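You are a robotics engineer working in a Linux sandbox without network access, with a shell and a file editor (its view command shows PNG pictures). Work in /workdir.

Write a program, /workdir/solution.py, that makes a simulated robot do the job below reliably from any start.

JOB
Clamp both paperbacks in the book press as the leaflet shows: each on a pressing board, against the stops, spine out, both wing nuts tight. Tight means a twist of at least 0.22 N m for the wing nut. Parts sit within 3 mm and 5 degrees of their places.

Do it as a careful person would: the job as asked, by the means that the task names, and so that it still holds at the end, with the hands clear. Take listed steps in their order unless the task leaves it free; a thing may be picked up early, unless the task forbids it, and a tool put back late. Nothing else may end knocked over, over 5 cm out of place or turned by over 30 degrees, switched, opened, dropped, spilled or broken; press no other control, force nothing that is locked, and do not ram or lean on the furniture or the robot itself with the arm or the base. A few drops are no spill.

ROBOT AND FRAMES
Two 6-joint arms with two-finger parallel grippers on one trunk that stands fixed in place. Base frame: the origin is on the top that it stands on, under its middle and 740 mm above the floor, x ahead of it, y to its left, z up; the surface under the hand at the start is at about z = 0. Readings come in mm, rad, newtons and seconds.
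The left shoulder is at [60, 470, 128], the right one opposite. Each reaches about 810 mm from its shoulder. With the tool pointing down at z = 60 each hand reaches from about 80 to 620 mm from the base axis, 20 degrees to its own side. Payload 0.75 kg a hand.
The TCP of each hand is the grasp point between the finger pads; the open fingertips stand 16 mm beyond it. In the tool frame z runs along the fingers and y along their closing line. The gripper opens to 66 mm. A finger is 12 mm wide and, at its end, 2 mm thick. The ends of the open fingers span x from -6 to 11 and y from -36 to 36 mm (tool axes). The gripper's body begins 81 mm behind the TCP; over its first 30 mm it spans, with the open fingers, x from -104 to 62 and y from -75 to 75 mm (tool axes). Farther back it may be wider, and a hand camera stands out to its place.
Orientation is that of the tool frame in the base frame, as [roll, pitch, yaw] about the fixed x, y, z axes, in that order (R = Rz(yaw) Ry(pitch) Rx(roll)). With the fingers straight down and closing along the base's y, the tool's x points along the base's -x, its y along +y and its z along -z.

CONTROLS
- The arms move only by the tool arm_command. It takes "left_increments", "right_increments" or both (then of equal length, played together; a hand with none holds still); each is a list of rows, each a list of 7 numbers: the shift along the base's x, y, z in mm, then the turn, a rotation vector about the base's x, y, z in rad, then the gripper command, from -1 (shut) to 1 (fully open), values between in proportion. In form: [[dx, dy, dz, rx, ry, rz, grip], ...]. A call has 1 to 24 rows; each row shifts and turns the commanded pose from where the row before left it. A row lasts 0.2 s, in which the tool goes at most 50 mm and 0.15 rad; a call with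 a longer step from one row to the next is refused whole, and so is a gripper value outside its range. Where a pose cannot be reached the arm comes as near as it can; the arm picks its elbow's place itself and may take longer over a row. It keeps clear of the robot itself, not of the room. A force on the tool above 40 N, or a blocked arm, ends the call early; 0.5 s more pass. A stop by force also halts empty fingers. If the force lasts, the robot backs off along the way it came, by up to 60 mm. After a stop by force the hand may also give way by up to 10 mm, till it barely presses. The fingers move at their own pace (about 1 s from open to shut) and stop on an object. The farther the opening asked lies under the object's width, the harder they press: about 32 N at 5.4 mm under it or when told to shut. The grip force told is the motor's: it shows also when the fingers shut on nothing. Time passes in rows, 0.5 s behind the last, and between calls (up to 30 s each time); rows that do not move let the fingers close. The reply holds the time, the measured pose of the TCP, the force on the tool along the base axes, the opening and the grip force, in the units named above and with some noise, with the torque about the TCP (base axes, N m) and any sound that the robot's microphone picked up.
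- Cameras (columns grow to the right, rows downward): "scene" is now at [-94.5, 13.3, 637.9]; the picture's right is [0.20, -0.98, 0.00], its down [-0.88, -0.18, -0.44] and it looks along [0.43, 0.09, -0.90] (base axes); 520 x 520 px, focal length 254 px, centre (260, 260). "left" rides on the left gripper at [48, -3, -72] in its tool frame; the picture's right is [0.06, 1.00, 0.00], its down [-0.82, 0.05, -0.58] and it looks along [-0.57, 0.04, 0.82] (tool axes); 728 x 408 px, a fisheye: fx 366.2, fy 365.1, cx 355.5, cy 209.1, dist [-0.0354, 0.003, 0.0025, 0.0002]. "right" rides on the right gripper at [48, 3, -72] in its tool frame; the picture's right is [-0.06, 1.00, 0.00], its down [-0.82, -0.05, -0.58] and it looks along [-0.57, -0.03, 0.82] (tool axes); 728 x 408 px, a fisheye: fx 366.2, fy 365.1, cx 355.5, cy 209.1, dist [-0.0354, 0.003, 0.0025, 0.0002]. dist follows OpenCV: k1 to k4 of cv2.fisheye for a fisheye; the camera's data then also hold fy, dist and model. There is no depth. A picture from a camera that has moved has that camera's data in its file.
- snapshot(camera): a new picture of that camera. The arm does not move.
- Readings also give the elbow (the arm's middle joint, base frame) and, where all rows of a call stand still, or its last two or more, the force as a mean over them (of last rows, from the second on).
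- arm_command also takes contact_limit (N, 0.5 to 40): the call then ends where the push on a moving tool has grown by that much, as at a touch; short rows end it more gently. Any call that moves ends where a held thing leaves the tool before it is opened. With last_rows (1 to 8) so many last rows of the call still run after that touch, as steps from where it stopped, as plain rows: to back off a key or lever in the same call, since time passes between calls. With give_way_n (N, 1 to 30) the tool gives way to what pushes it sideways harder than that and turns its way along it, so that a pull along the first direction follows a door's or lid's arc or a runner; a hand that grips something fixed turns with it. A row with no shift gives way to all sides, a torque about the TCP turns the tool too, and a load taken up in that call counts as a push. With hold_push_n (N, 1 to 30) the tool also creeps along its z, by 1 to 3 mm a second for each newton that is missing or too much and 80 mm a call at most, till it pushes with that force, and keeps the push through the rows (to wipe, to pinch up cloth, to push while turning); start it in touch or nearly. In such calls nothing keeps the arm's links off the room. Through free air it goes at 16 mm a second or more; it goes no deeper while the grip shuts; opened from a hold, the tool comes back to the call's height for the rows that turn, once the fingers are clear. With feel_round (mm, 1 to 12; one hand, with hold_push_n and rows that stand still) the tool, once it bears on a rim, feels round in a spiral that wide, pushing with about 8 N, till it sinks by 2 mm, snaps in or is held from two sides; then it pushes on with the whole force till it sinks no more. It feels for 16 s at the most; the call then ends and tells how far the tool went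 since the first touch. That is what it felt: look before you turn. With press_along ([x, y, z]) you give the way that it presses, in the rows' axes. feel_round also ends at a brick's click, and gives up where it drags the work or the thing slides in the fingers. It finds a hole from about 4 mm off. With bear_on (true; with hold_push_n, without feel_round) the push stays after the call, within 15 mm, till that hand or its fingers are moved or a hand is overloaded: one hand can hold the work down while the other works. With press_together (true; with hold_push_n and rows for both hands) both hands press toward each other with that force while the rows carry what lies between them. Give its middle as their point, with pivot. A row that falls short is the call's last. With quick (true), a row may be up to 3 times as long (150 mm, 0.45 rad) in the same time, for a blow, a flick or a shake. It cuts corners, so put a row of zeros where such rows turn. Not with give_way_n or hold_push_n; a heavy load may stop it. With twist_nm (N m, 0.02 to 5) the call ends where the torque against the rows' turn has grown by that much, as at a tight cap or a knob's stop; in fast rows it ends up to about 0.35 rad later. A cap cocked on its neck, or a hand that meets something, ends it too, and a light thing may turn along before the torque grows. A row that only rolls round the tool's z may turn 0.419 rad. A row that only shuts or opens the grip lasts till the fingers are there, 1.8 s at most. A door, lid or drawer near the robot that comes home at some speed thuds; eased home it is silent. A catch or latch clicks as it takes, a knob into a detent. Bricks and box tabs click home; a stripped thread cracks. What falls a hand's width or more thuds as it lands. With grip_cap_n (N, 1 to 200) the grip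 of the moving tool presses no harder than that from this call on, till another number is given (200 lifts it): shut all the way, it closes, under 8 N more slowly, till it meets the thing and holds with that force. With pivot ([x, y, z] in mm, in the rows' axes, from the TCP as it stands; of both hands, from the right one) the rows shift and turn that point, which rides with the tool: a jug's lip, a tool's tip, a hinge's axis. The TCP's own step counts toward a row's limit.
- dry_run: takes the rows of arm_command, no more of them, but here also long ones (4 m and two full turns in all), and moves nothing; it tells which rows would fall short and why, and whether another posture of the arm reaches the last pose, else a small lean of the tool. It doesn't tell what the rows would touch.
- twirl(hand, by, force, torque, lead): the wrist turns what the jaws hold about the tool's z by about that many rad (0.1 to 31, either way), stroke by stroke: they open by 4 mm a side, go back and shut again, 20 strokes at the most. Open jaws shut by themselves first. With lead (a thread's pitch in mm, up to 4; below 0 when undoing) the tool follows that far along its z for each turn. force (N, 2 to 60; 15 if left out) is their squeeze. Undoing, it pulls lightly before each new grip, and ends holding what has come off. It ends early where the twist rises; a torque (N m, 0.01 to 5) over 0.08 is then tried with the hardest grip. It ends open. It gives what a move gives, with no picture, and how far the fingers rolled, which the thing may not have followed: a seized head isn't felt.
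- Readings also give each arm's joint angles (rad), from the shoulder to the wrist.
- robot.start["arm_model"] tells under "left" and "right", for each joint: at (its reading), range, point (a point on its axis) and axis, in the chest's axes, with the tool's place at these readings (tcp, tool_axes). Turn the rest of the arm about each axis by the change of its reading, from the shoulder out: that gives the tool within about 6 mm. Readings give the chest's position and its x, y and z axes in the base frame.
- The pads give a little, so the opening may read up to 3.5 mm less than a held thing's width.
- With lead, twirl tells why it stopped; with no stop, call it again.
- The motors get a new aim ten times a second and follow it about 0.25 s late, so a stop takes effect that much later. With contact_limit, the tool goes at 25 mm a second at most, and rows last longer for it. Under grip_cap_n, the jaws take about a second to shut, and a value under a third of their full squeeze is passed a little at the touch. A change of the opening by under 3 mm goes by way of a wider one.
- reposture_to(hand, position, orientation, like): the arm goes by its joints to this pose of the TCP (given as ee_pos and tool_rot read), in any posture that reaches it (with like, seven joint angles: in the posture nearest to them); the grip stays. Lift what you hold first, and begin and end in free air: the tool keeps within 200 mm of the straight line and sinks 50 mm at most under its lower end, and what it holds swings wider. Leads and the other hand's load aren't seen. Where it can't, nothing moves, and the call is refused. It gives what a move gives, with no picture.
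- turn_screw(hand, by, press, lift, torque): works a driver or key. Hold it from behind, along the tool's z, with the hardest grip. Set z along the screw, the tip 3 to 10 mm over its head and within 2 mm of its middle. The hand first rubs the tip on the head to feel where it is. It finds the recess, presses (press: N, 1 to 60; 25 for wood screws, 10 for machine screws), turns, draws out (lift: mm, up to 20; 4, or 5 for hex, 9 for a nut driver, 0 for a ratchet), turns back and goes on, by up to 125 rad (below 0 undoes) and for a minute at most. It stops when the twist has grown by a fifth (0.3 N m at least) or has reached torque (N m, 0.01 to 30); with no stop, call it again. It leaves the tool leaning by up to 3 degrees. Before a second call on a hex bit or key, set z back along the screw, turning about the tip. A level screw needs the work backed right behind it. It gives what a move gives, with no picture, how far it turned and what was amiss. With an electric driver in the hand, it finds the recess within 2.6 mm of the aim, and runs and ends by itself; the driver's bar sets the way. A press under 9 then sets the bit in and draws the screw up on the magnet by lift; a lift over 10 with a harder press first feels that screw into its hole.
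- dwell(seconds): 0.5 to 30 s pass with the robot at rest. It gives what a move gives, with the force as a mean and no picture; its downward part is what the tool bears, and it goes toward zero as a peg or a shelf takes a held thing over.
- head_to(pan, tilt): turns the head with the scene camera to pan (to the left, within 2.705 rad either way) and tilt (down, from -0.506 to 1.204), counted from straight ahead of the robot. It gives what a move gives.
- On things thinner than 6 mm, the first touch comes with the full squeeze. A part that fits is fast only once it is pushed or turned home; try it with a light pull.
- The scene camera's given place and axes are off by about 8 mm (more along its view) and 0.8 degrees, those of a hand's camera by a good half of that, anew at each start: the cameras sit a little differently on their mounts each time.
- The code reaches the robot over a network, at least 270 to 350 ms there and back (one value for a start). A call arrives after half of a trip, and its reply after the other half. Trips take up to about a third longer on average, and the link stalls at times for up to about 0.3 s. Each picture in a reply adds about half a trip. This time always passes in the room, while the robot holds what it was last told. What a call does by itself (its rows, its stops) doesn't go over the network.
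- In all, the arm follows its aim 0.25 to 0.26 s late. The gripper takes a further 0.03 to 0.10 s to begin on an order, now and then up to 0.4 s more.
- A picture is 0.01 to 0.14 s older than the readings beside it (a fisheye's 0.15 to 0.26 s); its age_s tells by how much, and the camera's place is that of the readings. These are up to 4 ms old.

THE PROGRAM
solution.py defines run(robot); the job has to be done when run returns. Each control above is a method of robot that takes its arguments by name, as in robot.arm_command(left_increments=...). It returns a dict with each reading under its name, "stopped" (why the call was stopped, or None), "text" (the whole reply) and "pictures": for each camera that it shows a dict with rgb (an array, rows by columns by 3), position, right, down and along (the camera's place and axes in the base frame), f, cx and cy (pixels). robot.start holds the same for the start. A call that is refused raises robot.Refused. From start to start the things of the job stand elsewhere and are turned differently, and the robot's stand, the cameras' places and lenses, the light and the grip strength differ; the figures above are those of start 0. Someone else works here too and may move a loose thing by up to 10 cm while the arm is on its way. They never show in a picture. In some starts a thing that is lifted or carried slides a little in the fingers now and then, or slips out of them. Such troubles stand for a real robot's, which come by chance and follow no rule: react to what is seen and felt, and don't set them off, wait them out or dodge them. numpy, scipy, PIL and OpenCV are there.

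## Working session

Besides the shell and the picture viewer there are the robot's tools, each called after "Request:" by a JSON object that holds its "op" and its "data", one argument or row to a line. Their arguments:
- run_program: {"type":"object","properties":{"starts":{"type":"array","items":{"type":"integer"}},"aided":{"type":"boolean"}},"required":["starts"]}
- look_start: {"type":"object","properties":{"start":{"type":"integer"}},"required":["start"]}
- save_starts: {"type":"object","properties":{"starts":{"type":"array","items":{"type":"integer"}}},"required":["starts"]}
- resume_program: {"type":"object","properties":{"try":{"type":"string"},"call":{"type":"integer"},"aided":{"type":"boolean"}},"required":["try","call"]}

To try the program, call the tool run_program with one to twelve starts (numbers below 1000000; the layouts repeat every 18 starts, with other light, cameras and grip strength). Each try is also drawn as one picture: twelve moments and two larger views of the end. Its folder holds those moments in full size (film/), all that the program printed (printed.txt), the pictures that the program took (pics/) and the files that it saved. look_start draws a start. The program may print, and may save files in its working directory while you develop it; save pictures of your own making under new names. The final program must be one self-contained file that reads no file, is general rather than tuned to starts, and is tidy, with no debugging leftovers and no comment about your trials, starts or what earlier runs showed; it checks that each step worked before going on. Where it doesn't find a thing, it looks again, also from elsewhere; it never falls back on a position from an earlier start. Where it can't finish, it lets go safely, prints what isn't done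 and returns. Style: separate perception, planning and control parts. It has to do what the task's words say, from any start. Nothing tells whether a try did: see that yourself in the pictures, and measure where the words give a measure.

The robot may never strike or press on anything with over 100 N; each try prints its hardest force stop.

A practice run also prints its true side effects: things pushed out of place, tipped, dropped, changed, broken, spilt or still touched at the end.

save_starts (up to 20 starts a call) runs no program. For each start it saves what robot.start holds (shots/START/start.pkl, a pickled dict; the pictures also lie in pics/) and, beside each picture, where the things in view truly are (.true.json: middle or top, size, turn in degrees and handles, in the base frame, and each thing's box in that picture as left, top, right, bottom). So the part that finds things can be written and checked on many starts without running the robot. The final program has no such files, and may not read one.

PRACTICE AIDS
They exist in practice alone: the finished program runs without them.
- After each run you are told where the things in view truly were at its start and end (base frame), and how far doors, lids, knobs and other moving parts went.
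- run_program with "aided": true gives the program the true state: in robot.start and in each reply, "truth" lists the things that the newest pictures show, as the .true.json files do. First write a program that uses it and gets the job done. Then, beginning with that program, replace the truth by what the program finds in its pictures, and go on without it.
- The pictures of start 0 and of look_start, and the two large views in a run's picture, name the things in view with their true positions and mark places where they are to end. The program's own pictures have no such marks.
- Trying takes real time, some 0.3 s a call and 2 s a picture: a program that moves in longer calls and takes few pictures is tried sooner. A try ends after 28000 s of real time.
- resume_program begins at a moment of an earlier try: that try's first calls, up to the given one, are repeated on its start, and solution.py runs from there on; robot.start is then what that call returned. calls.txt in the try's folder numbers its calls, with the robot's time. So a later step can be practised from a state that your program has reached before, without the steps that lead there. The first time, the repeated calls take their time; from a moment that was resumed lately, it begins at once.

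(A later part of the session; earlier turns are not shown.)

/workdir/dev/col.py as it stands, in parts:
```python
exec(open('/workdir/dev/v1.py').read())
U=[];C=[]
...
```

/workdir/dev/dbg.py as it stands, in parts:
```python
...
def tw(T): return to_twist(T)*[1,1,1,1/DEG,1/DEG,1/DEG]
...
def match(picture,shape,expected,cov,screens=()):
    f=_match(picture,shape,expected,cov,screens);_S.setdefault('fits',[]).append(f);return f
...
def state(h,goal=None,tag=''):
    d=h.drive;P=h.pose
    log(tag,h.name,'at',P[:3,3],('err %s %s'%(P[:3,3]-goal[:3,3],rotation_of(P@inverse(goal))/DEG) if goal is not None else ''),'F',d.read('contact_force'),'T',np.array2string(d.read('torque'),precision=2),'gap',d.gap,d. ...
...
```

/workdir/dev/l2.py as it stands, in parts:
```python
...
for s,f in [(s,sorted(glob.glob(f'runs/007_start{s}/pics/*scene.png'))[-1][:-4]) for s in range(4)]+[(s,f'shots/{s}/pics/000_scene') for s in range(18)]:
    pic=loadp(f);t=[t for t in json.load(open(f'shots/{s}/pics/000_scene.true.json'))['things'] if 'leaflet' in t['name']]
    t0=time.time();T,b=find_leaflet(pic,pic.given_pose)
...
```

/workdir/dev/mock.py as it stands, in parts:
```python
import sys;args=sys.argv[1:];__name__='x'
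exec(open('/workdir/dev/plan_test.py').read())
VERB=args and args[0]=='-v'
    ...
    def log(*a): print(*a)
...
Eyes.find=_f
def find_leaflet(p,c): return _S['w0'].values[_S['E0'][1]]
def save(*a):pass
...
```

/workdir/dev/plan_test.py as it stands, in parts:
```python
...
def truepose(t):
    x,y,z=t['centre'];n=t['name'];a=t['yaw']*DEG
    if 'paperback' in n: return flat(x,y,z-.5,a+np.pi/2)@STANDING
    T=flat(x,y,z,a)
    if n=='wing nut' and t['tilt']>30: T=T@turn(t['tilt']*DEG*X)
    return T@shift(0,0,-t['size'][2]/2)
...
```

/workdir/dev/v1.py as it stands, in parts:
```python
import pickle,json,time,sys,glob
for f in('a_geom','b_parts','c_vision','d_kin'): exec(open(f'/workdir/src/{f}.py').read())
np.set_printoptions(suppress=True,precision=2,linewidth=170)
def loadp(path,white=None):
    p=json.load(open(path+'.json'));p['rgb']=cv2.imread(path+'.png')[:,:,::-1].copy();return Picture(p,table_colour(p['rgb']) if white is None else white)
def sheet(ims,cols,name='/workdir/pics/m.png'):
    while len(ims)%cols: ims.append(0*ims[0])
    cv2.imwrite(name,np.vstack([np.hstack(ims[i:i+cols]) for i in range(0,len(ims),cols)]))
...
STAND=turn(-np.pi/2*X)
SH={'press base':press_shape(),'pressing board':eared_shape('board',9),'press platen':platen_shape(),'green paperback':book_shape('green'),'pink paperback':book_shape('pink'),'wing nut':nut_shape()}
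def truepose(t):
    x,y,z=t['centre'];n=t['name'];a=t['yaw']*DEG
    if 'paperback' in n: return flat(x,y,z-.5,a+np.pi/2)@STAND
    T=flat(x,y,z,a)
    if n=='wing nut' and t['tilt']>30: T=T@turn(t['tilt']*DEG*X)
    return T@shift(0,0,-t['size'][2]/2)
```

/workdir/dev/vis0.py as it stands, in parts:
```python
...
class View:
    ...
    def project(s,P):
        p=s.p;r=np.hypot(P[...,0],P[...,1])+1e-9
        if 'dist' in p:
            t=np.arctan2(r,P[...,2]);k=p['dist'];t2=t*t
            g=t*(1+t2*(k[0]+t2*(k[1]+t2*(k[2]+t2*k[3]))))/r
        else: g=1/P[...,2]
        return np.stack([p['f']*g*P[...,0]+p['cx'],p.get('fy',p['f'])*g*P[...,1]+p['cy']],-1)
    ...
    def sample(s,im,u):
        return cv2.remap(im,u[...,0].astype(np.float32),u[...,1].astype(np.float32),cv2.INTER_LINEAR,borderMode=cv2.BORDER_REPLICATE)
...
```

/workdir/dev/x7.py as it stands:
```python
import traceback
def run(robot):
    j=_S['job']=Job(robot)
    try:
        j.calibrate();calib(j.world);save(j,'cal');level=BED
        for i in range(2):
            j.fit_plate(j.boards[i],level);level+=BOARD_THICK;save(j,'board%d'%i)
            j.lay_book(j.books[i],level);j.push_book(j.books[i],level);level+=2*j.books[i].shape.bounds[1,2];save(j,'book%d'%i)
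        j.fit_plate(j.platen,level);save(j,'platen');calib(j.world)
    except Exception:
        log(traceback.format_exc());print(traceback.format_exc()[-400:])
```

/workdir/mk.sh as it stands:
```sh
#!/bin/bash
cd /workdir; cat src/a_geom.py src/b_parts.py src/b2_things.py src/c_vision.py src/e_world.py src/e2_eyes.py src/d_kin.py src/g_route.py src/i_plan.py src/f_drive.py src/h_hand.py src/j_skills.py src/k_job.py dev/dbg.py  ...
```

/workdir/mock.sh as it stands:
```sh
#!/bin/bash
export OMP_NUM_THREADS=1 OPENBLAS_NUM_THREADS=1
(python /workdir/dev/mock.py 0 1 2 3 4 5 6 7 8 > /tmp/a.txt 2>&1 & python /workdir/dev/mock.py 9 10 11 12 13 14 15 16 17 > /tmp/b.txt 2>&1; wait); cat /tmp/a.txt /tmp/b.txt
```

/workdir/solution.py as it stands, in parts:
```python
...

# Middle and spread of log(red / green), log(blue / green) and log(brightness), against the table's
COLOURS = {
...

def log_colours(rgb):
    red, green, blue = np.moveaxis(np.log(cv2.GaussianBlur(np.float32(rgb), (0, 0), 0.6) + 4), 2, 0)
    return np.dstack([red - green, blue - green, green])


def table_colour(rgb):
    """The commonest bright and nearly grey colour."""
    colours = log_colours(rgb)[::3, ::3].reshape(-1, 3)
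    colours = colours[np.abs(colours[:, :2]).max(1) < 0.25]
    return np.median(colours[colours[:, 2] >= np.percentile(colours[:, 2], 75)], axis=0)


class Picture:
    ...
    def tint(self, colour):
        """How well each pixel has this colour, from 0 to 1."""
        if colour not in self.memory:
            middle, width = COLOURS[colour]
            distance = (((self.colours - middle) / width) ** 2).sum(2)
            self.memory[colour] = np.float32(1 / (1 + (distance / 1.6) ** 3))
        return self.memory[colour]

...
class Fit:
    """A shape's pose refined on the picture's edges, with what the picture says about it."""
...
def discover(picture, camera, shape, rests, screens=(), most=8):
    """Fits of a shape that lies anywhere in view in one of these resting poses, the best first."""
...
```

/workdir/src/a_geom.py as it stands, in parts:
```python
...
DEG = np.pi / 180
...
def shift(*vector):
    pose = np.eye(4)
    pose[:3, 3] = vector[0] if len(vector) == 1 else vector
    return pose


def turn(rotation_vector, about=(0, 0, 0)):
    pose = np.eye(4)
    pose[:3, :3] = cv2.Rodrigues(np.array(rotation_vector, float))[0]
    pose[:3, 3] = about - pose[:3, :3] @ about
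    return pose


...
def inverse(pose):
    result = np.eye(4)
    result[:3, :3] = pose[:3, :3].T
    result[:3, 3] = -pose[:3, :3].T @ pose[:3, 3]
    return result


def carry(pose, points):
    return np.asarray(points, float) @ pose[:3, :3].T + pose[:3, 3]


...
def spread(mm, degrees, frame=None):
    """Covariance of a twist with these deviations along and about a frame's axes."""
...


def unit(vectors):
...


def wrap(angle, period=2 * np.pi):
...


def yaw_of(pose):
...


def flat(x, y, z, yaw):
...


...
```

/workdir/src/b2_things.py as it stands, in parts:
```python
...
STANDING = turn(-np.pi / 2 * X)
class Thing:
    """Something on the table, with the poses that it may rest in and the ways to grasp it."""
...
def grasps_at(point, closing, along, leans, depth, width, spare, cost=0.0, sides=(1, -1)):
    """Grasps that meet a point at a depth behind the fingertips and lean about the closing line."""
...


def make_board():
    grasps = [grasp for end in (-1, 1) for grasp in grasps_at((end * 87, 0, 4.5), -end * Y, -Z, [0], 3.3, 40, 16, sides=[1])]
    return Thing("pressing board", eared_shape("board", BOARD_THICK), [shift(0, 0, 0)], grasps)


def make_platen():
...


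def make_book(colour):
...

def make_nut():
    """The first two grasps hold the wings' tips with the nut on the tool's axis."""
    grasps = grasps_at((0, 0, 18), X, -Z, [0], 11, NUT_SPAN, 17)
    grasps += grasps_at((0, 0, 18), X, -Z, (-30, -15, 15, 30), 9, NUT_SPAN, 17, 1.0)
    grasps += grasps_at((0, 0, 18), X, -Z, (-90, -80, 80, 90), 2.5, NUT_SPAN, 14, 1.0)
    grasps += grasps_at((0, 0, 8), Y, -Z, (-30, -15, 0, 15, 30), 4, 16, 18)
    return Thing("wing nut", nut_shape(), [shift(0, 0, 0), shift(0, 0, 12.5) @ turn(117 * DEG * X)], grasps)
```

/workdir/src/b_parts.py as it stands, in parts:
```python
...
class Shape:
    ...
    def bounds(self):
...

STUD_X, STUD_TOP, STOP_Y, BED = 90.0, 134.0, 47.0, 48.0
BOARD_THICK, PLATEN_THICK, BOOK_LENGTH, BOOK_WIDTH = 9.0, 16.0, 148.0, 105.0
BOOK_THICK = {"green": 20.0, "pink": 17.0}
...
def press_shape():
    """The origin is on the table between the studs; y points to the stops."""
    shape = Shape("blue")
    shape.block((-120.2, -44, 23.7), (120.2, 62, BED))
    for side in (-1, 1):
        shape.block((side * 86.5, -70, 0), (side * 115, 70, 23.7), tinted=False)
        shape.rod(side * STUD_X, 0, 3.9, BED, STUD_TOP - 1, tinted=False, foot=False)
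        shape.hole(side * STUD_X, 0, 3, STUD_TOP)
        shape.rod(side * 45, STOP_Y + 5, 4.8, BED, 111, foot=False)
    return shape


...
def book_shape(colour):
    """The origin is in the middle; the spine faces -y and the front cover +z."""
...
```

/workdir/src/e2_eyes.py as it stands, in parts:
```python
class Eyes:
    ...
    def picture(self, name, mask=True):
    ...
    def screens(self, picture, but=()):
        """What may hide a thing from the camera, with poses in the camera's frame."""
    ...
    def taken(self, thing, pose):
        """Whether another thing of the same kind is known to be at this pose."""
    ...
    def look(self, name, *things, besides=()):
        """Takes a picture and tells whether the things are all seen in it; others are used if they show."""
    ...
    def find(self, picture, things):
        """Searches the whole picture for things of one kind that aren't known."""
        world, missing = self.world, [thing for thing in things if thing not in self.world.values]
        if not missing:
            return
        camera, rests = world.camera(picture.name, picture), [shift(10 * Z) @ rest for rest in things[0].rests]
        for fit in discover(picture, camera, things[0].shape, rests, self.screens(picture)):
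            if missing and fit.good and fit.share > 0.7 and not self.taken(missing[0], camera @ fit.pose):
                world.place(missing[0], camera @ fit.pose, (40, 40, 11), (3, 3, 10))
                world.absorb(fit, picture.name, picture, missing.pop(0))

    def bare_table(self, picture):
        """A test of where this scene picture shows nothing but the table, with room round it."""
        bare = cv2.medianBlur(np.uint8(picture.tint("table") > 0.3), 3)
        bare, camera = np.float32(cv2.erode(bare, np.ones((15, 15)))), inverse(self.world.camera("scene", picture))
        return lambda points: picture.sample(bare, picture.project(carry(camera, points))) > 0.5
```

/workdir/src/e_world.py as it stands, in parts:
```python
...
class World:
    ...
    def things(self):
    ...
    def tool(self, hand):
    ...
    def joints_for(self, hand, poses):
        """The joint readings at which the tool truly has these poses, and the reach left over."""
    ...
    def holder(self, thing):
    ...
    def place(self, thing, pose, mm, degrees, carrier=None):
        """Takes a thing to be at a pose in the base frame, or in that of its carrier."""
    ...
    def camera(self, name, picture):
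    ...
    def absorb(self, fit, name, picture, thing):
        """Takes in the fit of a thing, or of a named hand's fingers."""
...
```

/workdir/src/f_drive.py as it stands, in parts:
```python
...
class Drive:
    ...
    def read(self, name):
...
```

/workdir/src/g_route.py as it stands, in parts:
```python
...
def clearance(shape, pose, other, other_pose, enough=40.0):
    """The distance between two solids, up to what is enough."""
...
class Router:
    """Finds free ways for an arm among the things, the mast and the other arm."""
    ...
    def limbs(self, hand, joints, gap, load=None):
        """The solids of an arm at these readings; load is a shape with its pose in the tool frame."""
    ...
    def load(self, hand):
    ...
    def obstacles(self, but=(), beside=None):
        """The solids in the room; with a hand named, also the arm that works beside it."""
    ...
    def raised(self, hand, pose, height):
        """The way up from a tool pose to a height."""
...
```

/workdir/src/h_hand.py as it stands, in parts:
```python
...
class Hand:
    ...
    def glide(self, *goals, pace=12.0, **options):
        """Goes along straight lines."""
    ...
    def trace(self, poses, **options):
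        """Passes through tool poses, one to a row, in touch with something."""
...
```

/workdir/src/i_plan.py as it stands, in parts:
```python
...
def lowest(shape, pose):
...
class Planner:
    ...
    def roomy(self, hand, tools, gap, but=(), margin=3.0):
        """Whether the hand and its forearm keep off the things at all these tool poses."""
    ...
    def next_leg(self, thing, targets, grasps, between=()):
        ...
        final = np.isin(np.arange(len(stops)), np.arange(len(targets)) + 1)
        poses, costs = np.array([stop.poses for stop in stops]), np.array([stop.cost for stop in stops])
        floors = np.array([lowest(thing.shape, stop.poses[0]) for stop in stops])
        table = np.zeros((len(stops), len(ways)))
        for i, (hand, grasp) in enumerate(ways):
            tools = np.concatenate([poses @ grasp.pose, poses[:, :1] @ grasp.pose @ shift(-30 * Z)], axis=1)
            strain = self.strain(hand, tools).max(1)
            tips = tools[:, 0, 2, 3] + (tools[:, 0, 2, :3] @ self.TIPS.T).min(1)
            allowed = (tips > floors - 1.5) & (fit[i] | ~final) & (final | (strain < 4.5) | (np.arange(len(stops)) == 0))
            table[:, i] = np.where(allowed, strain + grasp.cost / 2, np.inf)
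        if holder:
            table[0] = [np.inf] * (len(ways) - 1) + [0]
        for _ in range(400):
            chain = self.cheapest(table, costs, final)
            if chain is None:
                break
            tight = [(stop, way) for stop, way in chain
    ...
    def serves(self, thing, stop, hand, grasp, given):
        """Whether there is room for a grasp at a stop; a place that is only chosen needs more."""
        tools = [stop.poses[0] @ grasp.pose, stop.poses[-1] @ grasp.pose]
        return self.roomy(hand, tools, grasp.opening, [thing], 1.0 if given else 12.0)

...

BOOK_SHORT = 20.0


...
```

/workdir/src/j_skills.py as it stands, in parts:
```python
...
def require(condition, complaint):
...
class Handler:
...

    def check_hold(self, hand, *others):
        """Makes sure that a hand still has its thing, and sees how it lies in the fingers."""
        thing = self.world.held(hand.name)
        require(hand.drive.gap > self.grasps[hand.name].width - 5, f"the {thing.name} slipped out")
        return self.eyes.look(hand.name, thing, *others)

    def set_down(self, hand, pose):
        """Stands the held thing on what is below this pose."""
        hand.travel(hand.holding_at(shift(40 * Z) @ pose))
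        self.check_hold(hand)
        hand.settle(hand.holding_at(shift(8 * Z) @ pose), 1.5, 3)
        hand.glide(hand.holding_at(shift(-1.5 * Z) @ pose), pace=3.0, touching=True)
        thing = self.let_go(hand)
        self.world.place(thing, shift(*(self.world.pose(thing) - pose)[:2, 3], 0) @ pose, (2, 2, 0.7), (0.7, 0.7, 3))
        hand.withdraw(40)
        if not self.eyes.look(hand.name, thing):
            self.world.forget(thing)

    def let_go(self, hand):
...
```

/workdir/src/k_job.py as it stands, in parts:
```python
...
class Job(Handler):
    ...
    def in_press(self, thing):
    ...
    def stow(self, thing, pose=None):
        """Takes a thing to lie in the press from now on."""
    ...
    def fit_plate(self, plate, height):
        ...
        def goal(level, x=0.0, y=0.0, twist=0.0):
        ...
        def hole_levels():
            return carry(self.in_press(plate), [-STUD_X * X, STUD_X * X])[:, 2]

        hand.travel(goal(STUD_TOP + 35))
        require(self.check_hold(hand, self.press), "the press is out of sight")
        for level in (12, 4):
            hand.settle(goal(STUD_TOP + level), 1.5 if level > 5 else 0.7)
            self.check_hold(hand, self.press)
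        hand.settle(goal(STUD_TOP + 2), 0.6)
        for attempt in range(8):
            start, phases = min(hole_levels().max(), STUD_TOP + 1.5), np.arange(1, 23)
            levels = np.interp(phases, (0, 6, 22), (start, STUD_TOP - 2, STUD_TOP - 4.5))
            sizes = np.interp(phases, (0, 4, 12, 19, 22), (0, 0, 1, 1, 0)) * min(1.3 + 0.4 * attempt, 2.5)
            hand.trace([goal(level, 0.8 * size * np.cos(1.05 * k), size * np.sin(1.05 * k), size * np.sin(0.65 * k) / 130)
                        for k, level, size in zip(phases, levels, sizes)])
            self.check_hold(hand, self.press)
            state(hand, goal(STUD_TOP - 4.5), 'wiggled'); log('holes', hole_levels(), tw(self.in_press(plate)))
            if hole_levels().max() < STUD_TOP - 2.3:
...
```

View /workdir/pics/m.png

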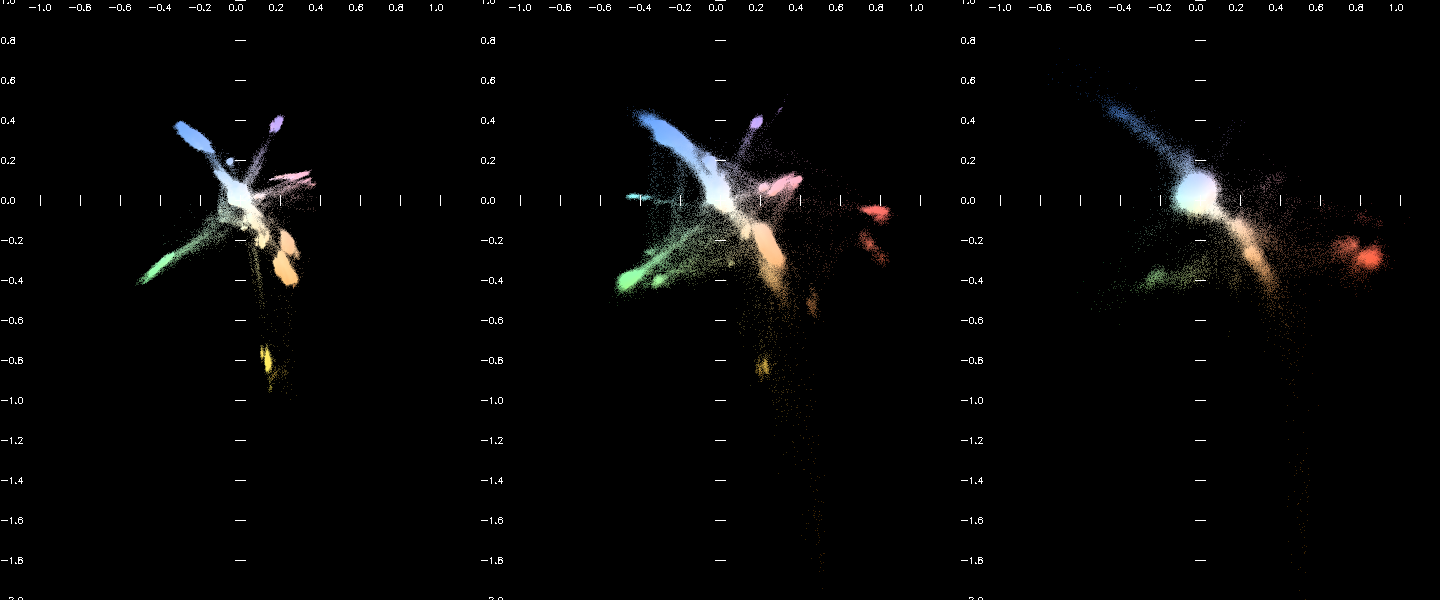

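```bash
cd /workdir; python - <<'E'
p='src/c_vision.py';s=open(p).read()
a=s.index('# Middle and spread');b=s.index('def log_colours')
s=s[:a]+'''# A colour runs from pale to deep in log(red / green) and log(blue / green), against the table's,
# within a width; then come the middle and the width of its log(brightness).
COLOURS = {
    "blue": ((-0.20, 0.28), (-0.60, 0.55), 0.08, -0.7, 1.6),
    "green": ((-0.28, -0.27), (-0.42, -0.45), 0.13, -0.7, 1.6),
    "pink": ((0.24, 0.07), (0.42, 0.12), 0.075, -0.5, 1.6),
    "board": ((0.21, -0.34), (0.30, -0.50), 0.08, -0.1, 0.6),
    "brass": ((0.22, -0.9), (0.50, -1.9), 0.2, -0.9, 1.8),
    "finger": ((0.0, 0.0), (0.0, 0.1), 0.3, -2.2, 0.9),
    "table": ((0.01, -0.01), (-0.02, 0.04), 0.06, -0.1, 0.38),
}


'''+s[b:]
s=s.replace('''            middle, width = COLOURS[colour]
            distance = (((self.colours - middle) / width) ** 2).sum(2)
''','''            pale, deep, width, brightness, latitude = COLOURS[colour]
            off, run = self.colours[..., :2] - pale, np.subtract(deep, pale)
            off -= np.clip(off @ run / (run @ run), 0, 1)[..., None] * run
            distance = (off ** 2).sum(2) / width ** 2 + ((self.colours[..., 2] - brightness) / latitude) ** 2
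''')
open(p,'w').write(s)
p='src/b_parts.py';s=open(p).read()
s=s.replace("90.0, 134.0, 47.0, 48.0","90.0, 134.0, 47.0, 50.0").replace("(120.2, 62, BED))","(120.2, 62, BED - 1.7))")
open(p,'w').write(s)
p='src/b2_things.py';s=open(p).read()
s=s.replace("grasps_at((end * 87, 0, 4.5), -end * Y, -Z, [0], 3.3, 40, 16, sides=[1])","grasps_at((end * 91, 0, 4.5), -end * Y, -Z, [0], 5.9, 40, 16, sides=[1])")
open(p,'w').write(s)
p='src/i_plan.py';s=open(p).read()
s=s.replace("tips > floors - 1.5","tips > floors - 2.5")
s=s.replace("return self.roomy(hand, tools, grasp.opening, [thing], 1.0 if given else 12.0)","return self.roomy(hand, tools, grasp.opening, [thing], -0.5 if given else 12.0)")
open(p,'w').write(s)
p='src/k_job.py';s=open(p).read()
a=s.index("        for attempt in range(8):");b=s.index("        self.let_go(hand)\n        self.stow(plate")
s=s[:a]+'''        reached, stuck = STUD_TOP + 1.5, 0
        while reached > height + 2.5:
            require(stuck < 6, f"the {plate.name} sticks on the studs")
            snag = next((snag for snag in (STUD_TOP, THREAD_END) if reached > snag - 3), -np.inf)
            if stuck or reached < snag + 7:
                level = max(min(reached - 3, snag - 4.5 if reached < snag + 7 else np.inf), height - 1)
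                hand.trace([goal(*point) for point in wiggle(reached, level, min(1.3 + 0.4 * stuck, 2.5))])
            else:
                level = max(snag + 3, reached - 26, height - 1)
                hand.glide(goal(level), pace=4.0, touching=True)
            self.check_hold(hand, besides=[self.press])
            state(hand, goal(level), 'lower %.0f' % level); log('holes', hole_levels(), tw(self.in_press(plate)))
            stuck = stuck + 1 if hole_levels().max() > level + (2.2 if reached < snag + 7 else 5) else 0
            reached = hole_levels().max()
'''+s[b:]
open(p,'w').write(s)
p='src/j_skills.py';s=open(p).read()
s=s.replace("def check_hold(self, hand, *others):","def check_hold(self, hand, *others, besides=()):").replace("return self.eyes.look(hand.name, thing, *others)","return self.eyes.look(hand.name, thing, *others, besides=besides)")
open(p,'w').write(s)
p='src/b_parts.py';s=open(p).read()
s=s.replace("STUD_X, STUD_TOP, STOP_Y, BED = 90.0, 134.0, 47.0, 50.0","STUD_X, STUD_TOP, THREAD_END, STOP_Y, BED = 90.0, 134.0, 102.0, 47.0, 50.0")
open(p,'w').write(s)
p='src/i_plan.py';s=open(p).read()
s=s.replace('''BOOK_SHORT = 20.0
''','''def wiggle(top, bottom, size):
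    """Heights, shifts and turns that rub a plate's two holes round on the studs on the way down."""
    k = np.arange(1, 23)
    sizes = size * np.interp(k, (0, 4, 10, 19, 22), (0, 0, 1, 1, 0))
    return np.column_stack([np.interp(k, (0, 6, 22), (top, bottom + 2.5, bottom)), 0.8 * sizes * np.cos(1.05 * k),
                            sizes * np.sin(1.05 * k), sizes * np.sin(0.65 * k) / 130])


BOOK_SHORT = 20.0
''')
open(p,'w').write(s)
E
sed -i "s/^for f in('a_geom','b_parts',/for f in('a_geom','b_parts','b2_things',/" dev/v1.py
cat > dev/v4.py <<'E'
exec(open('/workdir/dev/v1.py').read())
TH={'press base':Thing('p',press_shape(),[shift(0,0,0)]),'pressing board':make_board(),'press platen':make_platen(),'green paperback':make_book('green'),'pink paperback':make_book('pink'),'wing nut':make_nut()}
for r in sys.argv[1:]:
    s=int(r.split('start')[1])%18
    pic=loadp(sorted(glob.glob(f'runs/{r}/pics/*scene.png'))[1][:-4],table_colour(cv2.imread(f'runs/{r}/pics/000_scene.png')[:,:,::-1]));C=pic.given_pose
    TR=json.load(open(f'shots/{s}/pics/000_scene.true.json'))['things'];out=''
    for n,th in TH.items():
        F=discover(pic,C,th.shape,[shift(10*Z)@x for x in th.rests]);out+=' |'+n[-6:]
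        for f in F[:3 if n in('wing nut','pressing board') else 2]:
            T=C@f.pose;c=carry(T,th.shape.bounds.mean(0));tt=min([t_ for t_ in TR if t_['name']==n],key=lambda t_:np.linalg.norm(c-t_['centre']))
            out+=' (%.2f %.2f d%.0f y%.0f)'%(f.share,f.contrast,np.linalg.norm(c-tt['centre']),wrap(yaw_of(T)-yaw_of(truepose(tt)))/DEG)
    print(s,out.replace('0.','.'))
E
python dev/v4.py 007_start0 007_start1 007_start2 007_start3;  ./mk.sh dev/x7.py; OMP_NUM_THREADS=1 python dev/mock.py 0
```

```text
0  |s base (.92 .66 d9 y0) (.57 .67 d18 y-180) | board (.93 .87 d15 y-180) (.92 .88 d11 y-0) (.92 .88 d10 y180) |platen (.96 .94 d11 y180) (.95 .94 d13 y180) |erback (.97 .50 d7 y180) (.96 .50 d7 y-0) |erback (.95 .61 d7 y1) (.98 .58 d8 y-180) |ng nut (.92 .42 d8 y-5) (.91 .41 d8 y-173) (.91 .41 d9 y178)
1  |s base (.93 .86 d8 y1) (.51 .64 d21 y-179) | board (.96 .88 d25 y-178) (.93 .88 d25 y2) (.98 .83 d9 y-179) |platen (.94 .96 d21 y-0) (.93 .97 d17 y1) |erback (.95 .48 d16 y-179) (.93 .48 d11 y-180) |erback (.96 .59 d20 y1) (.93 .56 d9 y1) |ng nut (.95 .55 d14 y2) (.93 .56 d16 y-1) (.93 .55 d12 y-180)
2  |s base (.91 .82 d21 y0) (.61 .79 d9 y-179) | board (.92 .89 d26 y-0) (.92 .89 d24 y179) (.92 .89 d26 y180) |platen (.88 .96 d20 y-179) (.84 .97 d23 y-0) |erback (.95 .47 d20 y-180) (.88 .48 d42 y1) |erback (.94 .55 d25 y-180) (.91 .51 d23 y0) |ng nut (.91 .33 d29 y-13) (.93 .24 d24 y-7) (.80 .28 d31 y22)
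3  |s base (.82 .75 d20 y0) (.61 .56 d9 y-179) | board (.94 .88 d26 y1) (.94 .86 d24 y1) (.92 .88 d25 y-179) |platen (.96 .97 d18 y1) (.95 .97 d19 y1) |erback (.92 .49 d22 y-178) (.93 .48 d19 y0) |erback (1.00 .67 d16 y-179) (.96 .67 d19 y1) |ng nut (.93 .34 d20 y175) (.93 .34 d19 y-3) (.88 .27 d19 y-11)
start 0 calls 245 rows 1639 7s
```

```bash
cd /workdir; cat > dev/f1.py <<'E'
exec(open('/workdir/dev/v1.py').read())
ims=[]
cands=[(s,f'shots/{s}/pics/000_{c}') for s in range(18) for c in('left','right')]+[(int(r[-1]),f[:-4]) for r in('runs/010_start0','runs/010_start1','runs/008_start0') for f in sorted(glob.glob(r+'/pics/*t.png'))[2:9]]
res={}
for s,f in cands:
    pic=loadp(f);C=pic.given_pose;TR=json.load(open(f'shots/{s}/pics/000_scene.true.json'))['things']
    for col in('green','pink'):
        t=[t for t in TR if t['name']==col+' paperback']
        if not t: continue
        T=inverse(C)@truepose(t[0]);eye=inverse(T)[:3,3];px=pic.project(T[:3,3]);side=np.sign(eye[2])
        if not(60<px[0]<660 and 30<px[1]<380) or abs(unit(eye)[2])<.25: continue
        fit=match(pic,book_shape(col),T,spread(6,2.5,inverse(T)))
        if fit.share<.55: continue
        u,v=np.meshgrid(np.linspace(74,-74,148),np.linspace(-52,52,105))
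        P=np.dstack([u*side,v,0*u+side*BOOK_THICK[col]/2]);px=pic.project(carry(fit.pose,P))
        res.setdefault((col,side),[]).append((abs(unit(eye)[2])/np.linalg.norm(eye)*fit.share,np.uint8(pic.sample(pic.image,px))[:,:,::-1],pic.sample(pic.tint(col),px)))
for k,v in sorted(res.items()):
    v=sorted(v,key=lambda x:-x[0])[:6];print(k,[round(float(x[2][8:70,8:-8].mean()),2) for x in v])
    row=[cv2.resize(x[1],None,fx=1.5,fy=1.5) for x in v];ims+=row+[0*row[0]]*(6-len(row))
sheet(ims,6)
E
python dev/f1.py
```

```text
('green', np.float64(-1.0)) [0.4, 0.4, 0.4, 0.37, 0.27, 0.15]
('green', np.float64(1.0)) [0.88, 0.88, 0.88, 0.72, 0.81, 0.49]
('pink', np.float64(-1.0)) [0.62, 0.3, 0.59]
('pink', np.float64(1.0)) [0.39, 0.35, 0.32]
```

View /workdir/pics/m.png

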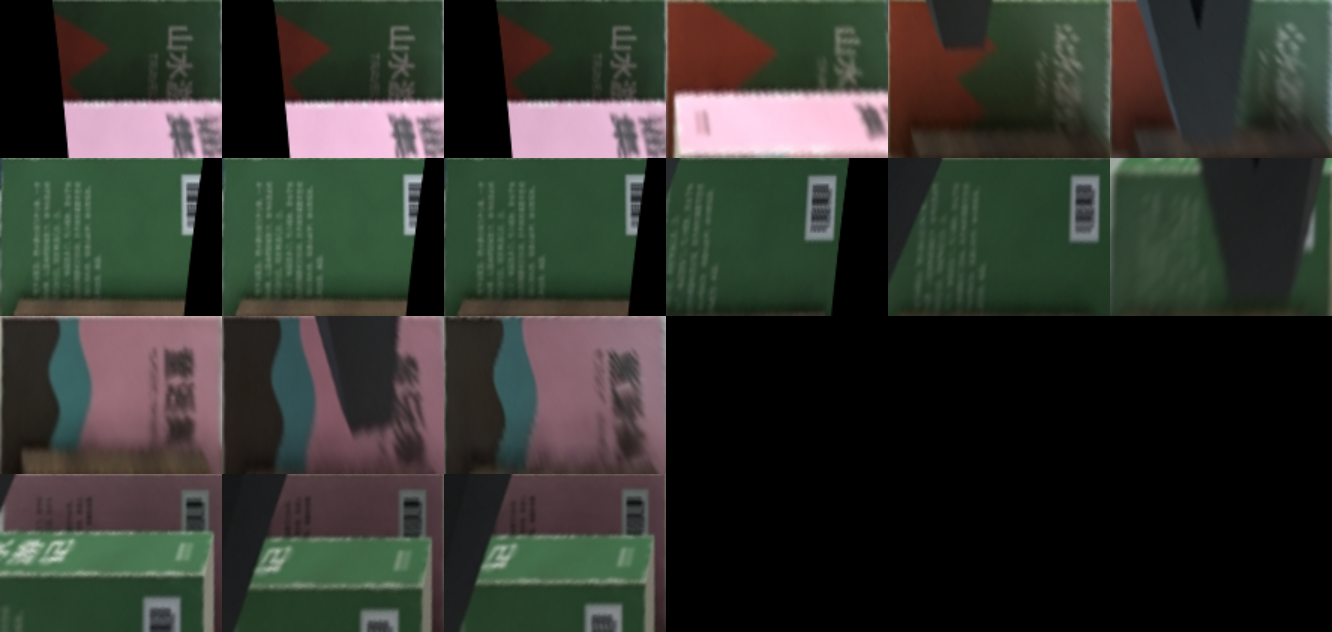

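```bash
cd /workdir; cat > dev/f2.py <<'E'
exec(open('/workdir/dev/v1.py').read())
ims=[]
fs=[(int(r[-1]),sorted(glob.glob(f'runs/{r}/pics/*scene.png'))[1][:-4]) for r in('007_start0','007_start1','007_start2','007_start3')]+[(s,f'shots/{s}/pics/000_scene') for s in range(4,18)]
for s,f in fs:
    pic=loadp(f);C=pic.given_pose;TR=json.load(open(f'shots/{s}/pics/000_scene.true.json'))['things'];o=''
    for col in('green','pink'):
        t=[t for t in TR if t['name']==col+' paperback']
        if not t: continue
        T=inverse(C)@truepose(t[0])@turn(np.pi*Y);fit=match(pic,book_shape(col),T,spread(10,1.5,inverse(T)))
        if fit.share<.8: o+=' -';continue
        x=np.arange(-68,69,8.);P=np.array([[(a,-52.5,z) for z in(-3,0,3)] for a in x]);px=pic.project(carry(fit.pose,P))
        b=pic.sample(np.float32(pic.colours),px).mean(1);sat=np.hypot(b[:,0],b[:,1])
        o+=' %s %s | %s'%(col,' '.join('%d'%min(9,v*15) for v in sat),' '.join('%d'%min(9,max(0,5+8*v)) for v in b[:,2]-b[-3,2]))
    print(s,o)
E
python dev/f2.py
```

```text
0  green 7 7 3 5 3 4 3 3 2 7 8 7 7 8 7 7 5 6 | 4 4 6 5 7 5 7 6 7 5 4 4 4 4 4 5 6 5 pink 4 5 5 5 4 6 4 5 5 5 5 5 5 5 5 5 5 4 | 4 2 0 1 3 0 4 4 4 4 4 4 5 5 5 5 4 5
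1  green 7 7 4 4 2 3 3 4 4 7 8 8 8 8 8 7 6 6 | 4 4 6 5 7 7 7 6 7 5 4 4 4 4 4 5 6 5 pink 4 5 6 5 4 7 4 5 5 5 5 5 5 5 5 5 5 4 | 5 2 0 1 2 0 4 5 5 5 5 5 5 5 5 5 4 5
2  green 5 7 5 4 5 5 2 3 3 4 8 8 8 8 8 8 6 6 | 2 4 6 6 6 5 8 7 7 7 4 4 4 4 4 5 6 5 pink 4 4 5 4 4 6 4 5 5 5 5 5 5 5 5 5 5 4 | 5 3 0 0 1 0 3 4 4 4 4 5 5 5 5 5 3 5
3  green 6 8 5 5 4 4 3 3 3 6 8 8 8 8 8 7 6 7 | 4 4 5 5 6 6 7 7 8 5 4 4 4 4 4 5 6 4 pink 4 5 6 5 5 6 5 5 5 5 5 5 5 5 5 5 5 4 | 4 3 0 1 0 0 3 4 4 4 4 4 5 5 5 5 4 5
4  green 6 7 3 4 3 4 2 3 4 7 8 8 8 8 8 8 6 7 | 4 4 5 5 6 5 7 6 6 5 4 4 4 4 4 5 6 5 pink 4 5 5 4 4 5 4 5 5 5 5 5 5 5 5 5 5 4 | 4 2 0 1 1 0 4 4 4 4 4 5 5 5 5 5 4 5
5  green 7 7 4 4 3 4 2 3 3 7 8 8 8 8 8 7 6 6 | 3 3 5 4 6 5 6 6 6 4 4 4 4 4 4 5 5 4 pink 4 4 5 4 4 5 4 5 5 5 5 5 5 5 5 5 5 4 | 4 2 0 0 1 0 4 4 4 4 4 4 5 5 5 5 4 5
6  green 5 5 4 4 4 3 2 4 4 7 8 8 8 8 8 7 6 6 | 4 5 5 5 6 6 7 6 6 4 4 4 4 4 4 5 5 5 pink 3 4 5 5 5 5 5 4 5 4 4 5 5 5 5 5 5 4 | 4 3 1 1 1 1 3 4 4 4 4 4 4 5 5 5 4 5
7  green 5 6 3 3 3 3 2 3 3 6 8 8 8 8 8 7 6 6 | 4 4 6 6 6 6 7 6 6 5 4 4 4 4 4 5 5 5 pink 4 4 5 5 4 5 4 4 4 4 4 4 5 4 4 4 4 4 | 4 3 1 1 2 0 3 4 4 4 4 4 5 5 5 5 4 5
8  green 5 6 3 4 3 3 2 3 3 5 8 8 8 8 8 7 6 6 | 4 4 6 5 6 6 7 6 7 5 4 4 4 4 4 5 5 5 pink 4 5 5 5 5 6 4 5 5 4 5 5 5 5 5 5 5 4 | 4 2 1 1 1 0 4 4 4 4 4 5 5 5 5 5 4 5
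9  green 7 6 3 4 2 3 2 3 3 7 8 8 8 8 8 7 6 7 | 3 5 6 5 7 6 8 6 7 4 4 4 4 4 4 5 5 4 pink 4 5 5 5 4 6 5 5 5 5 5 5 5 5 5 5 5 4 | 4 3 0 0 1 0 3 4 4 4 4 4 4 5 5 5 4 5
10  green 5 5 3 3 2 3 2 2 3 6 7 8 7 7 7 7 6 5 | 3 4 6 5 7 6 7 6 7 4 4 4 4 4 4 5 5 4 pink 3 4 5 4 4 5 4 4 4 4 4 5 5 5 5 5 5 4 | 4 3 1 1 1 2 3 5 5 5 5 5 5 5 5 5 4 5
11  green 3 7 6 5 4 4 2 3 2 4 8 8 8 8 8 7 6 7 | 4 3 4 5 6 5 7 7 7 6 4 4 4 4 4 5 6 5 pink 3 4 5 4 4 6 4 4 5 4 5 5 5 5 5 4 5 4 | 4 3 0 1 1 0 3 4 4 4 5 5 5 5 5 5 4 5
12  green 7 7 4 5 2 4 2 3 2 7 8 8 8 8 8 7 6 7 | 3 4 6 4 7 5 8 6 7 4 4 4 4 4 4 5 6 5 pink 4 5 5 5 4 6 4 5 5 5 5 5 5 5 5 5 5 4 | 4 1 0 0 1 0 4 4 4 4 4 4 5 5 5 5 4 5
13  green 2 6 5 4 4 4 2 2 2 4 7 8 8 8 8 7 6 6 | 5 4 5 6 6 6 7 7 7 6 5 5 4 4 4 5 6 5 pink 3 4 5 5 5 5 4 4 5 4 5 5 5 5 5 5 4 3 | 5 4 2 1 2 2 4 5 5 5 5 5 5 5 5 5 5 5
14  green 6 7 4 4 2 3 2 2 3 6 8 7 7 7 7 7 5 6 | 4 5 6 6 8 6 8 7 7 5 4 4 4 4 4 5 6 5 pink 4 4 5 5 4 5 4 5 5 5 5 5 5 5 4 5 5 4 | 4 3 1 1 2 0 4 4 4 4 4 5 5 5 5 5 4 5
15  green 7 5 3 5 4 3 2 3 4 7 8 8 8 8 8 8 5 7 | 3 4 6 4 6 6 7 6 6 5 4 4 4 4 4 5 6 5 pink 4 5 4 5 4 5 4 5 5 5 5 5 5 5 5 5 5 4 | 4 1 0 0 2 0 4 4 4 4 4 5 5 5 5 5 4 5
16  green 6 7 3 4 3 4 2 3 2 6 8 8 8 8 8 7 6 7 | 3 4 5 5 7 5 8 6 8 5 4 4 4 4 4 5 6 4 pink 3 3 3 3 3 5 5 5 5 5 5 5 5 5 5 5 5 4 | 0 0 0 0 0 0 0 4 4 4 5 5 5 5 5 5 4 5
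17  green 4 7 6 4 3 3 2 2 3 5 7 7 7 7 7 7 5 6 | 4 4 4 5 7 6 8 7 7 5 4 4 4 4 4 5 6 5 pink 3 4 5 5 4 5 5 4 4 4 5 5 5 5 5 5 5 4 | 4 3 1 1 2 2 3 4 4 4 4 4 5 5 5 5 4 5
```

```bash
cd /workdir; python - <<'E'
p='src/c_vision.py';s=open(p).read()
s=s.replace('''def find_leaflet(''','''def title_first(picture, pose):
    """A book's pose in the camera's frame, turned over if the title on its spine isn't at the -x end."""
    spine = np.array([[(end * x, -BOOK_WIDTH / 2, z) for x in range(8, 53, 2) for z in (-2, 0, 2)] for end in (-1, 1)])
    busy = picture.sample(np.float32(picture.colours[..., 2]), picture.project(carry(pose, spine))).std(1)
    return pose if busy[0] > busy[1] else pose @ turn(np.pi * Y)


def find_leaflet(''')
open(p,'w').write(s)
p='src/e2_eyes.py';s=open(p).read()
a=s.index("        camera, rests = world.camera(picture.name, picture), [shift");b=s.index("    def bare_table")
s=s[:a]+'''        camera, shape, screens = world.camera(picture.name, picture), things[0].shape, self.screens(picture)
        for fit in discover(picture, camera, shape, [shift(10 * Z) @ rest for rest in things[0].rests], screens):
            if missing and fit.good and fit.share > 0.7 and not self.taken(missing[0], camera @ fit.pose):
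                thing, pose = missing.pop(0), title_first(picture, fit.pose) if shape.colour in BOOK_THICK else fit.pose
                world.place(thing, camera @ pose, (40, 40, 11), (3, 3, 10))
                world.absorb(Fit(picture, shape, pose, pose, spread(8, 4), screens), picture.name, picture, thing)

'''+s[b:]
open(p,'w').write(s)
p='dev/plan_test.py';s=open(p).read()
s=s.replace("flat(x,y,z-.5,a+np.pi/2)@STANDING","flat(x,y,z-.5,a-np.pi/2)@STANDING");open(p,'w').write(s)
E
./mk.sh dev/x7.py; ./mock.sh
```

```text
start 0 calls 249 rows 1719 8s
Traceback (most recent call last):
  File "<string>", line 1731, in run
  File "<string>", line 1599, in lay_book
  File "<string>", line 1344, in travel
x.Trouble: the right hand has no free way

start 1 calls 66 rows 519 3s
Traceback (most recent call last):
  File "<string>", line 1728, in run
  File "<string>", line 1457, in calibrate
  File "<string>", line 1384, in require
x.Trouble: the right hand's camera doesn't see the press

start 2 calls 11 rows 118 1s
start 3 calls 222 rows 1538 8s
Traceback (most recent call last):
  File "<string>", line 1731, in run
  File "<string>", line 1596, in lay_book
  File "<string>", line 1477, in fetch
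  File "<string>", line 1521, in set_down
  File "<string>", line 1344, in travel
x.Trouble: the right hand has no free way

start 4 calls 65 rows 434 3s
start 5 calls 224 rows 1562 8s
Traceback (most recent call last):
  File "<string>", line 1731, in run
  File "<string>", line 1599, in lay_book
  File "<string>", line 1344, in travel
x.Trouble: the left hand has no free way

start 6 calls 88 rows 629 5s
Traceback (most recent call last):
  File "<string>", line 1731, in run
  File "<string>", line 1599, in lay_book
  File "<string>", line 1344, in travel
x.Trouble: the right hand has no free way

start 7 calls 67 rows 526 3s
Traceback (most recent call last):
  File "<string>", line 1728, in run
  File "<string>", line 1457, in calibrate
  File "<string>", line 1384, in require
x.Trouble: the right hand's camera doesn't see the press

start 8 calls 10 rows 110 1s
start 9 calls 179 rows 1213 5s
Traceback (most recent call last):
  File "<string>", line 1731, in run
  File "<string>", line 1599, in lay_book
  File "<string>", line 1344, in travel
x.Trouble: the right hand has no free way

start 10 calls 67 rows 513 3s
Traceback (most recent call last):
  File "<string>", line 1731, in run
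  File "<string>", line 1596, in lay_book
  File "<string>", line 1477, in fetch
  File "<string>", line 1521, in set_down
  File "<string>", line 1344, in travel
x.Trouble: the right hand has no free way

start 11 calls 66 rows 457 3s
Traceback (most recent call last):
  File "<string>", line 1731, in run
  File "<string>", line 1596, in lay_book
  File "<string>", line 1477, in fetch
  File "<string>", line 1521, in set_down
  File "<string>", line 1344, in travel
x.Trouble: the right hand has no free way

start 12 calls 67 rows 472 3s
Traceback (most recent call last):
  File "<string>", line 1728, in run
  File "<string>", line 1457, in calibrate
  File "<string>", line 1384, in require
x.Trouble: the right hand's camera doesn't see the press

start 13 calls 10 rows 99 1s
start 14 calls 226 rows 1590 7s
start 15 calls 178 rows 1261 6s
Traceback (most recent call last):
  File "<string>", line 1728, in run
  File "<string>", line 1457, in calibrate
  File "<string>", line 1384, in require
x.Trouble: the right hand's camera doesn't see the press

start 16 calls 11 rows 118 1s
start 17 calls 178 rows 1238 6s
```

```bash
cd /workdir; cat > dev/mock_extra.py <<'E'
_route=Router.route
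def _r(s,hand,goal,**k):
    r=_route(s,hand,goal,**k)
    if r is None:
        d=s.world.drives[hand];end=s.world.joints_for(hand,goal)[0];print(' start',d.joints/DEG,'end',end/DEG,goal[:3,3])
        obs=s.obstacles(beside=hand);names=[t.name for t in s.world.things if not s.world.holder(t)]+['hand','fore','mast']
        for h in(0,260,380):
            up,down=s.raised(hand,s.world.tool(hand),h),s.raised(hand,goal,h)[::-1];path=np.vstack([up,np.linspace(up[-1],down[0],30),down]);o=''
            for q in path[::4]:
                L=s.limbs(hand,q,d.gap,s.load(hand));c=[(clearance(*l,*ob),i,n) for i,l in enumerate(L) for ob,n in zip(obs,names)]+[(lowest(*l)-25,i,'floor') for i,l in enumerate(L)]
                c=min(c);o+=' %d:%d%s'%(c[0],c[1],c[2][:3]) if c[0]<26 else ' .'
            print('  ',h,'jump %.2f %.2f'%(np.abs(np.diff(up,axis=0)).max(),np.abs(np.diff(down,axis=0)).max()),o)
    return r
Router.route=_r
E
OMP_NUM_THREADS=1 python dev/mock.py 1 4 6 10 2>&1 | grep -v "File\|Trace\|^$"
```

```text
 start [  47.7   34.9   52.6   -0.    92.4 -132.3] end [72.8  1.9 94.7  3.8 44.6 84. ] [197.    3.6 236.3]
   0 jump 0.00 0.00  23:2flo . 18:2pre 12:2pre 11:2pre -1:2pre 0:2pre 16:2pre 24:2pre
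   260 jump 0.03 0.02  23:2flo . . 23:2pin . . . . . . . . . .
   380 jump 0.03 0.03  23:2flo . 18:2pin 9:2pin 17:2pin . . . . . . . . . . . . . . . . . . . .
x.Trouble: the right hand has no free way
start 1 calls 66 rows 519 3s
 start [  48.3   36.1   50.7    0.    93.3 -130.7] end [78.  25.3 70.3 -0.  84.4 78. ] [160.   0. 145.]
   0 jump 0.00 0.00  23:2flo 22:2flo 21:2pin 19:2pin 7:2pla 5:2pla 17:2flo 16:2flo 14:2flo
   260 jump 0.03 0.04  23:2flo . . 21:2pin . . . . . . . . . . . . . .
   380 jump 0.03 0.05  23:2flo . 18:2pin 9:2pin 15:2pin . . . . . . . . . . . . . . . . . . . . . . . . .
x.Trouble: the right hand has no free way
start 4 calls 65 rows 434 3s
 start [ 80.3  12.4  89.7  -0.   77.8 -39.7] end [ 101.8    3.6  105.   -56.    72.5 -169.5] [135.7  60.5 207.3]
   0 jump 0.00 0.00  15:2flo 7:0mas -7:0mas 1:2flo 6:2flo 8:0mas -4:0mas 4:0mas 10:0mas
   260 jump 0.02 0.02  15:2flo . . . . . 0:0mas -10:0mas 10:0mas 2:0mas 4:0mas -3:0mas 5:0mas 10:0mas 10:0mas 10:0mas
   380 jump 0.07 6.27  15:2flo . . . . 25:0mas 25:0mas 24:0mas 24:0mas 23:0mas 23:0mas . 21:0mas 15:0mas 4:0mas 18:0mas 4:0mas 5:0mas 10:0mas 10:0mas 10:0mas 10:0mas 10:0mas 10:0mas 10:0mas 10:0mas
x.Trouble: the left hand has no free way
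start 6 calls 88 rows 629 5s
 start [  47.7   34.9   52.6   -0.    92.4 -132.3] end [ 56.5   0.1 109.5  52.   34.   21.5] [249.  -24.7 207.3]
   0 jump 0.00 0.00  23:2flo 22:2flo 19:2flo 19:2flo 25:2flo . . 18:2pre .
   260 jump 0.03 0.03  23:2flo . . 23:2pin . . . . . . . . . . .
   380 jump 0.03 0.03  23:2flo . 18:2pin 9:2pin 17:2pin . . . . . . . . . . . . . . . . . . . . . .
x.Trouble: the right hand has no free way
start 10 calls 67 rows 513 3s
```

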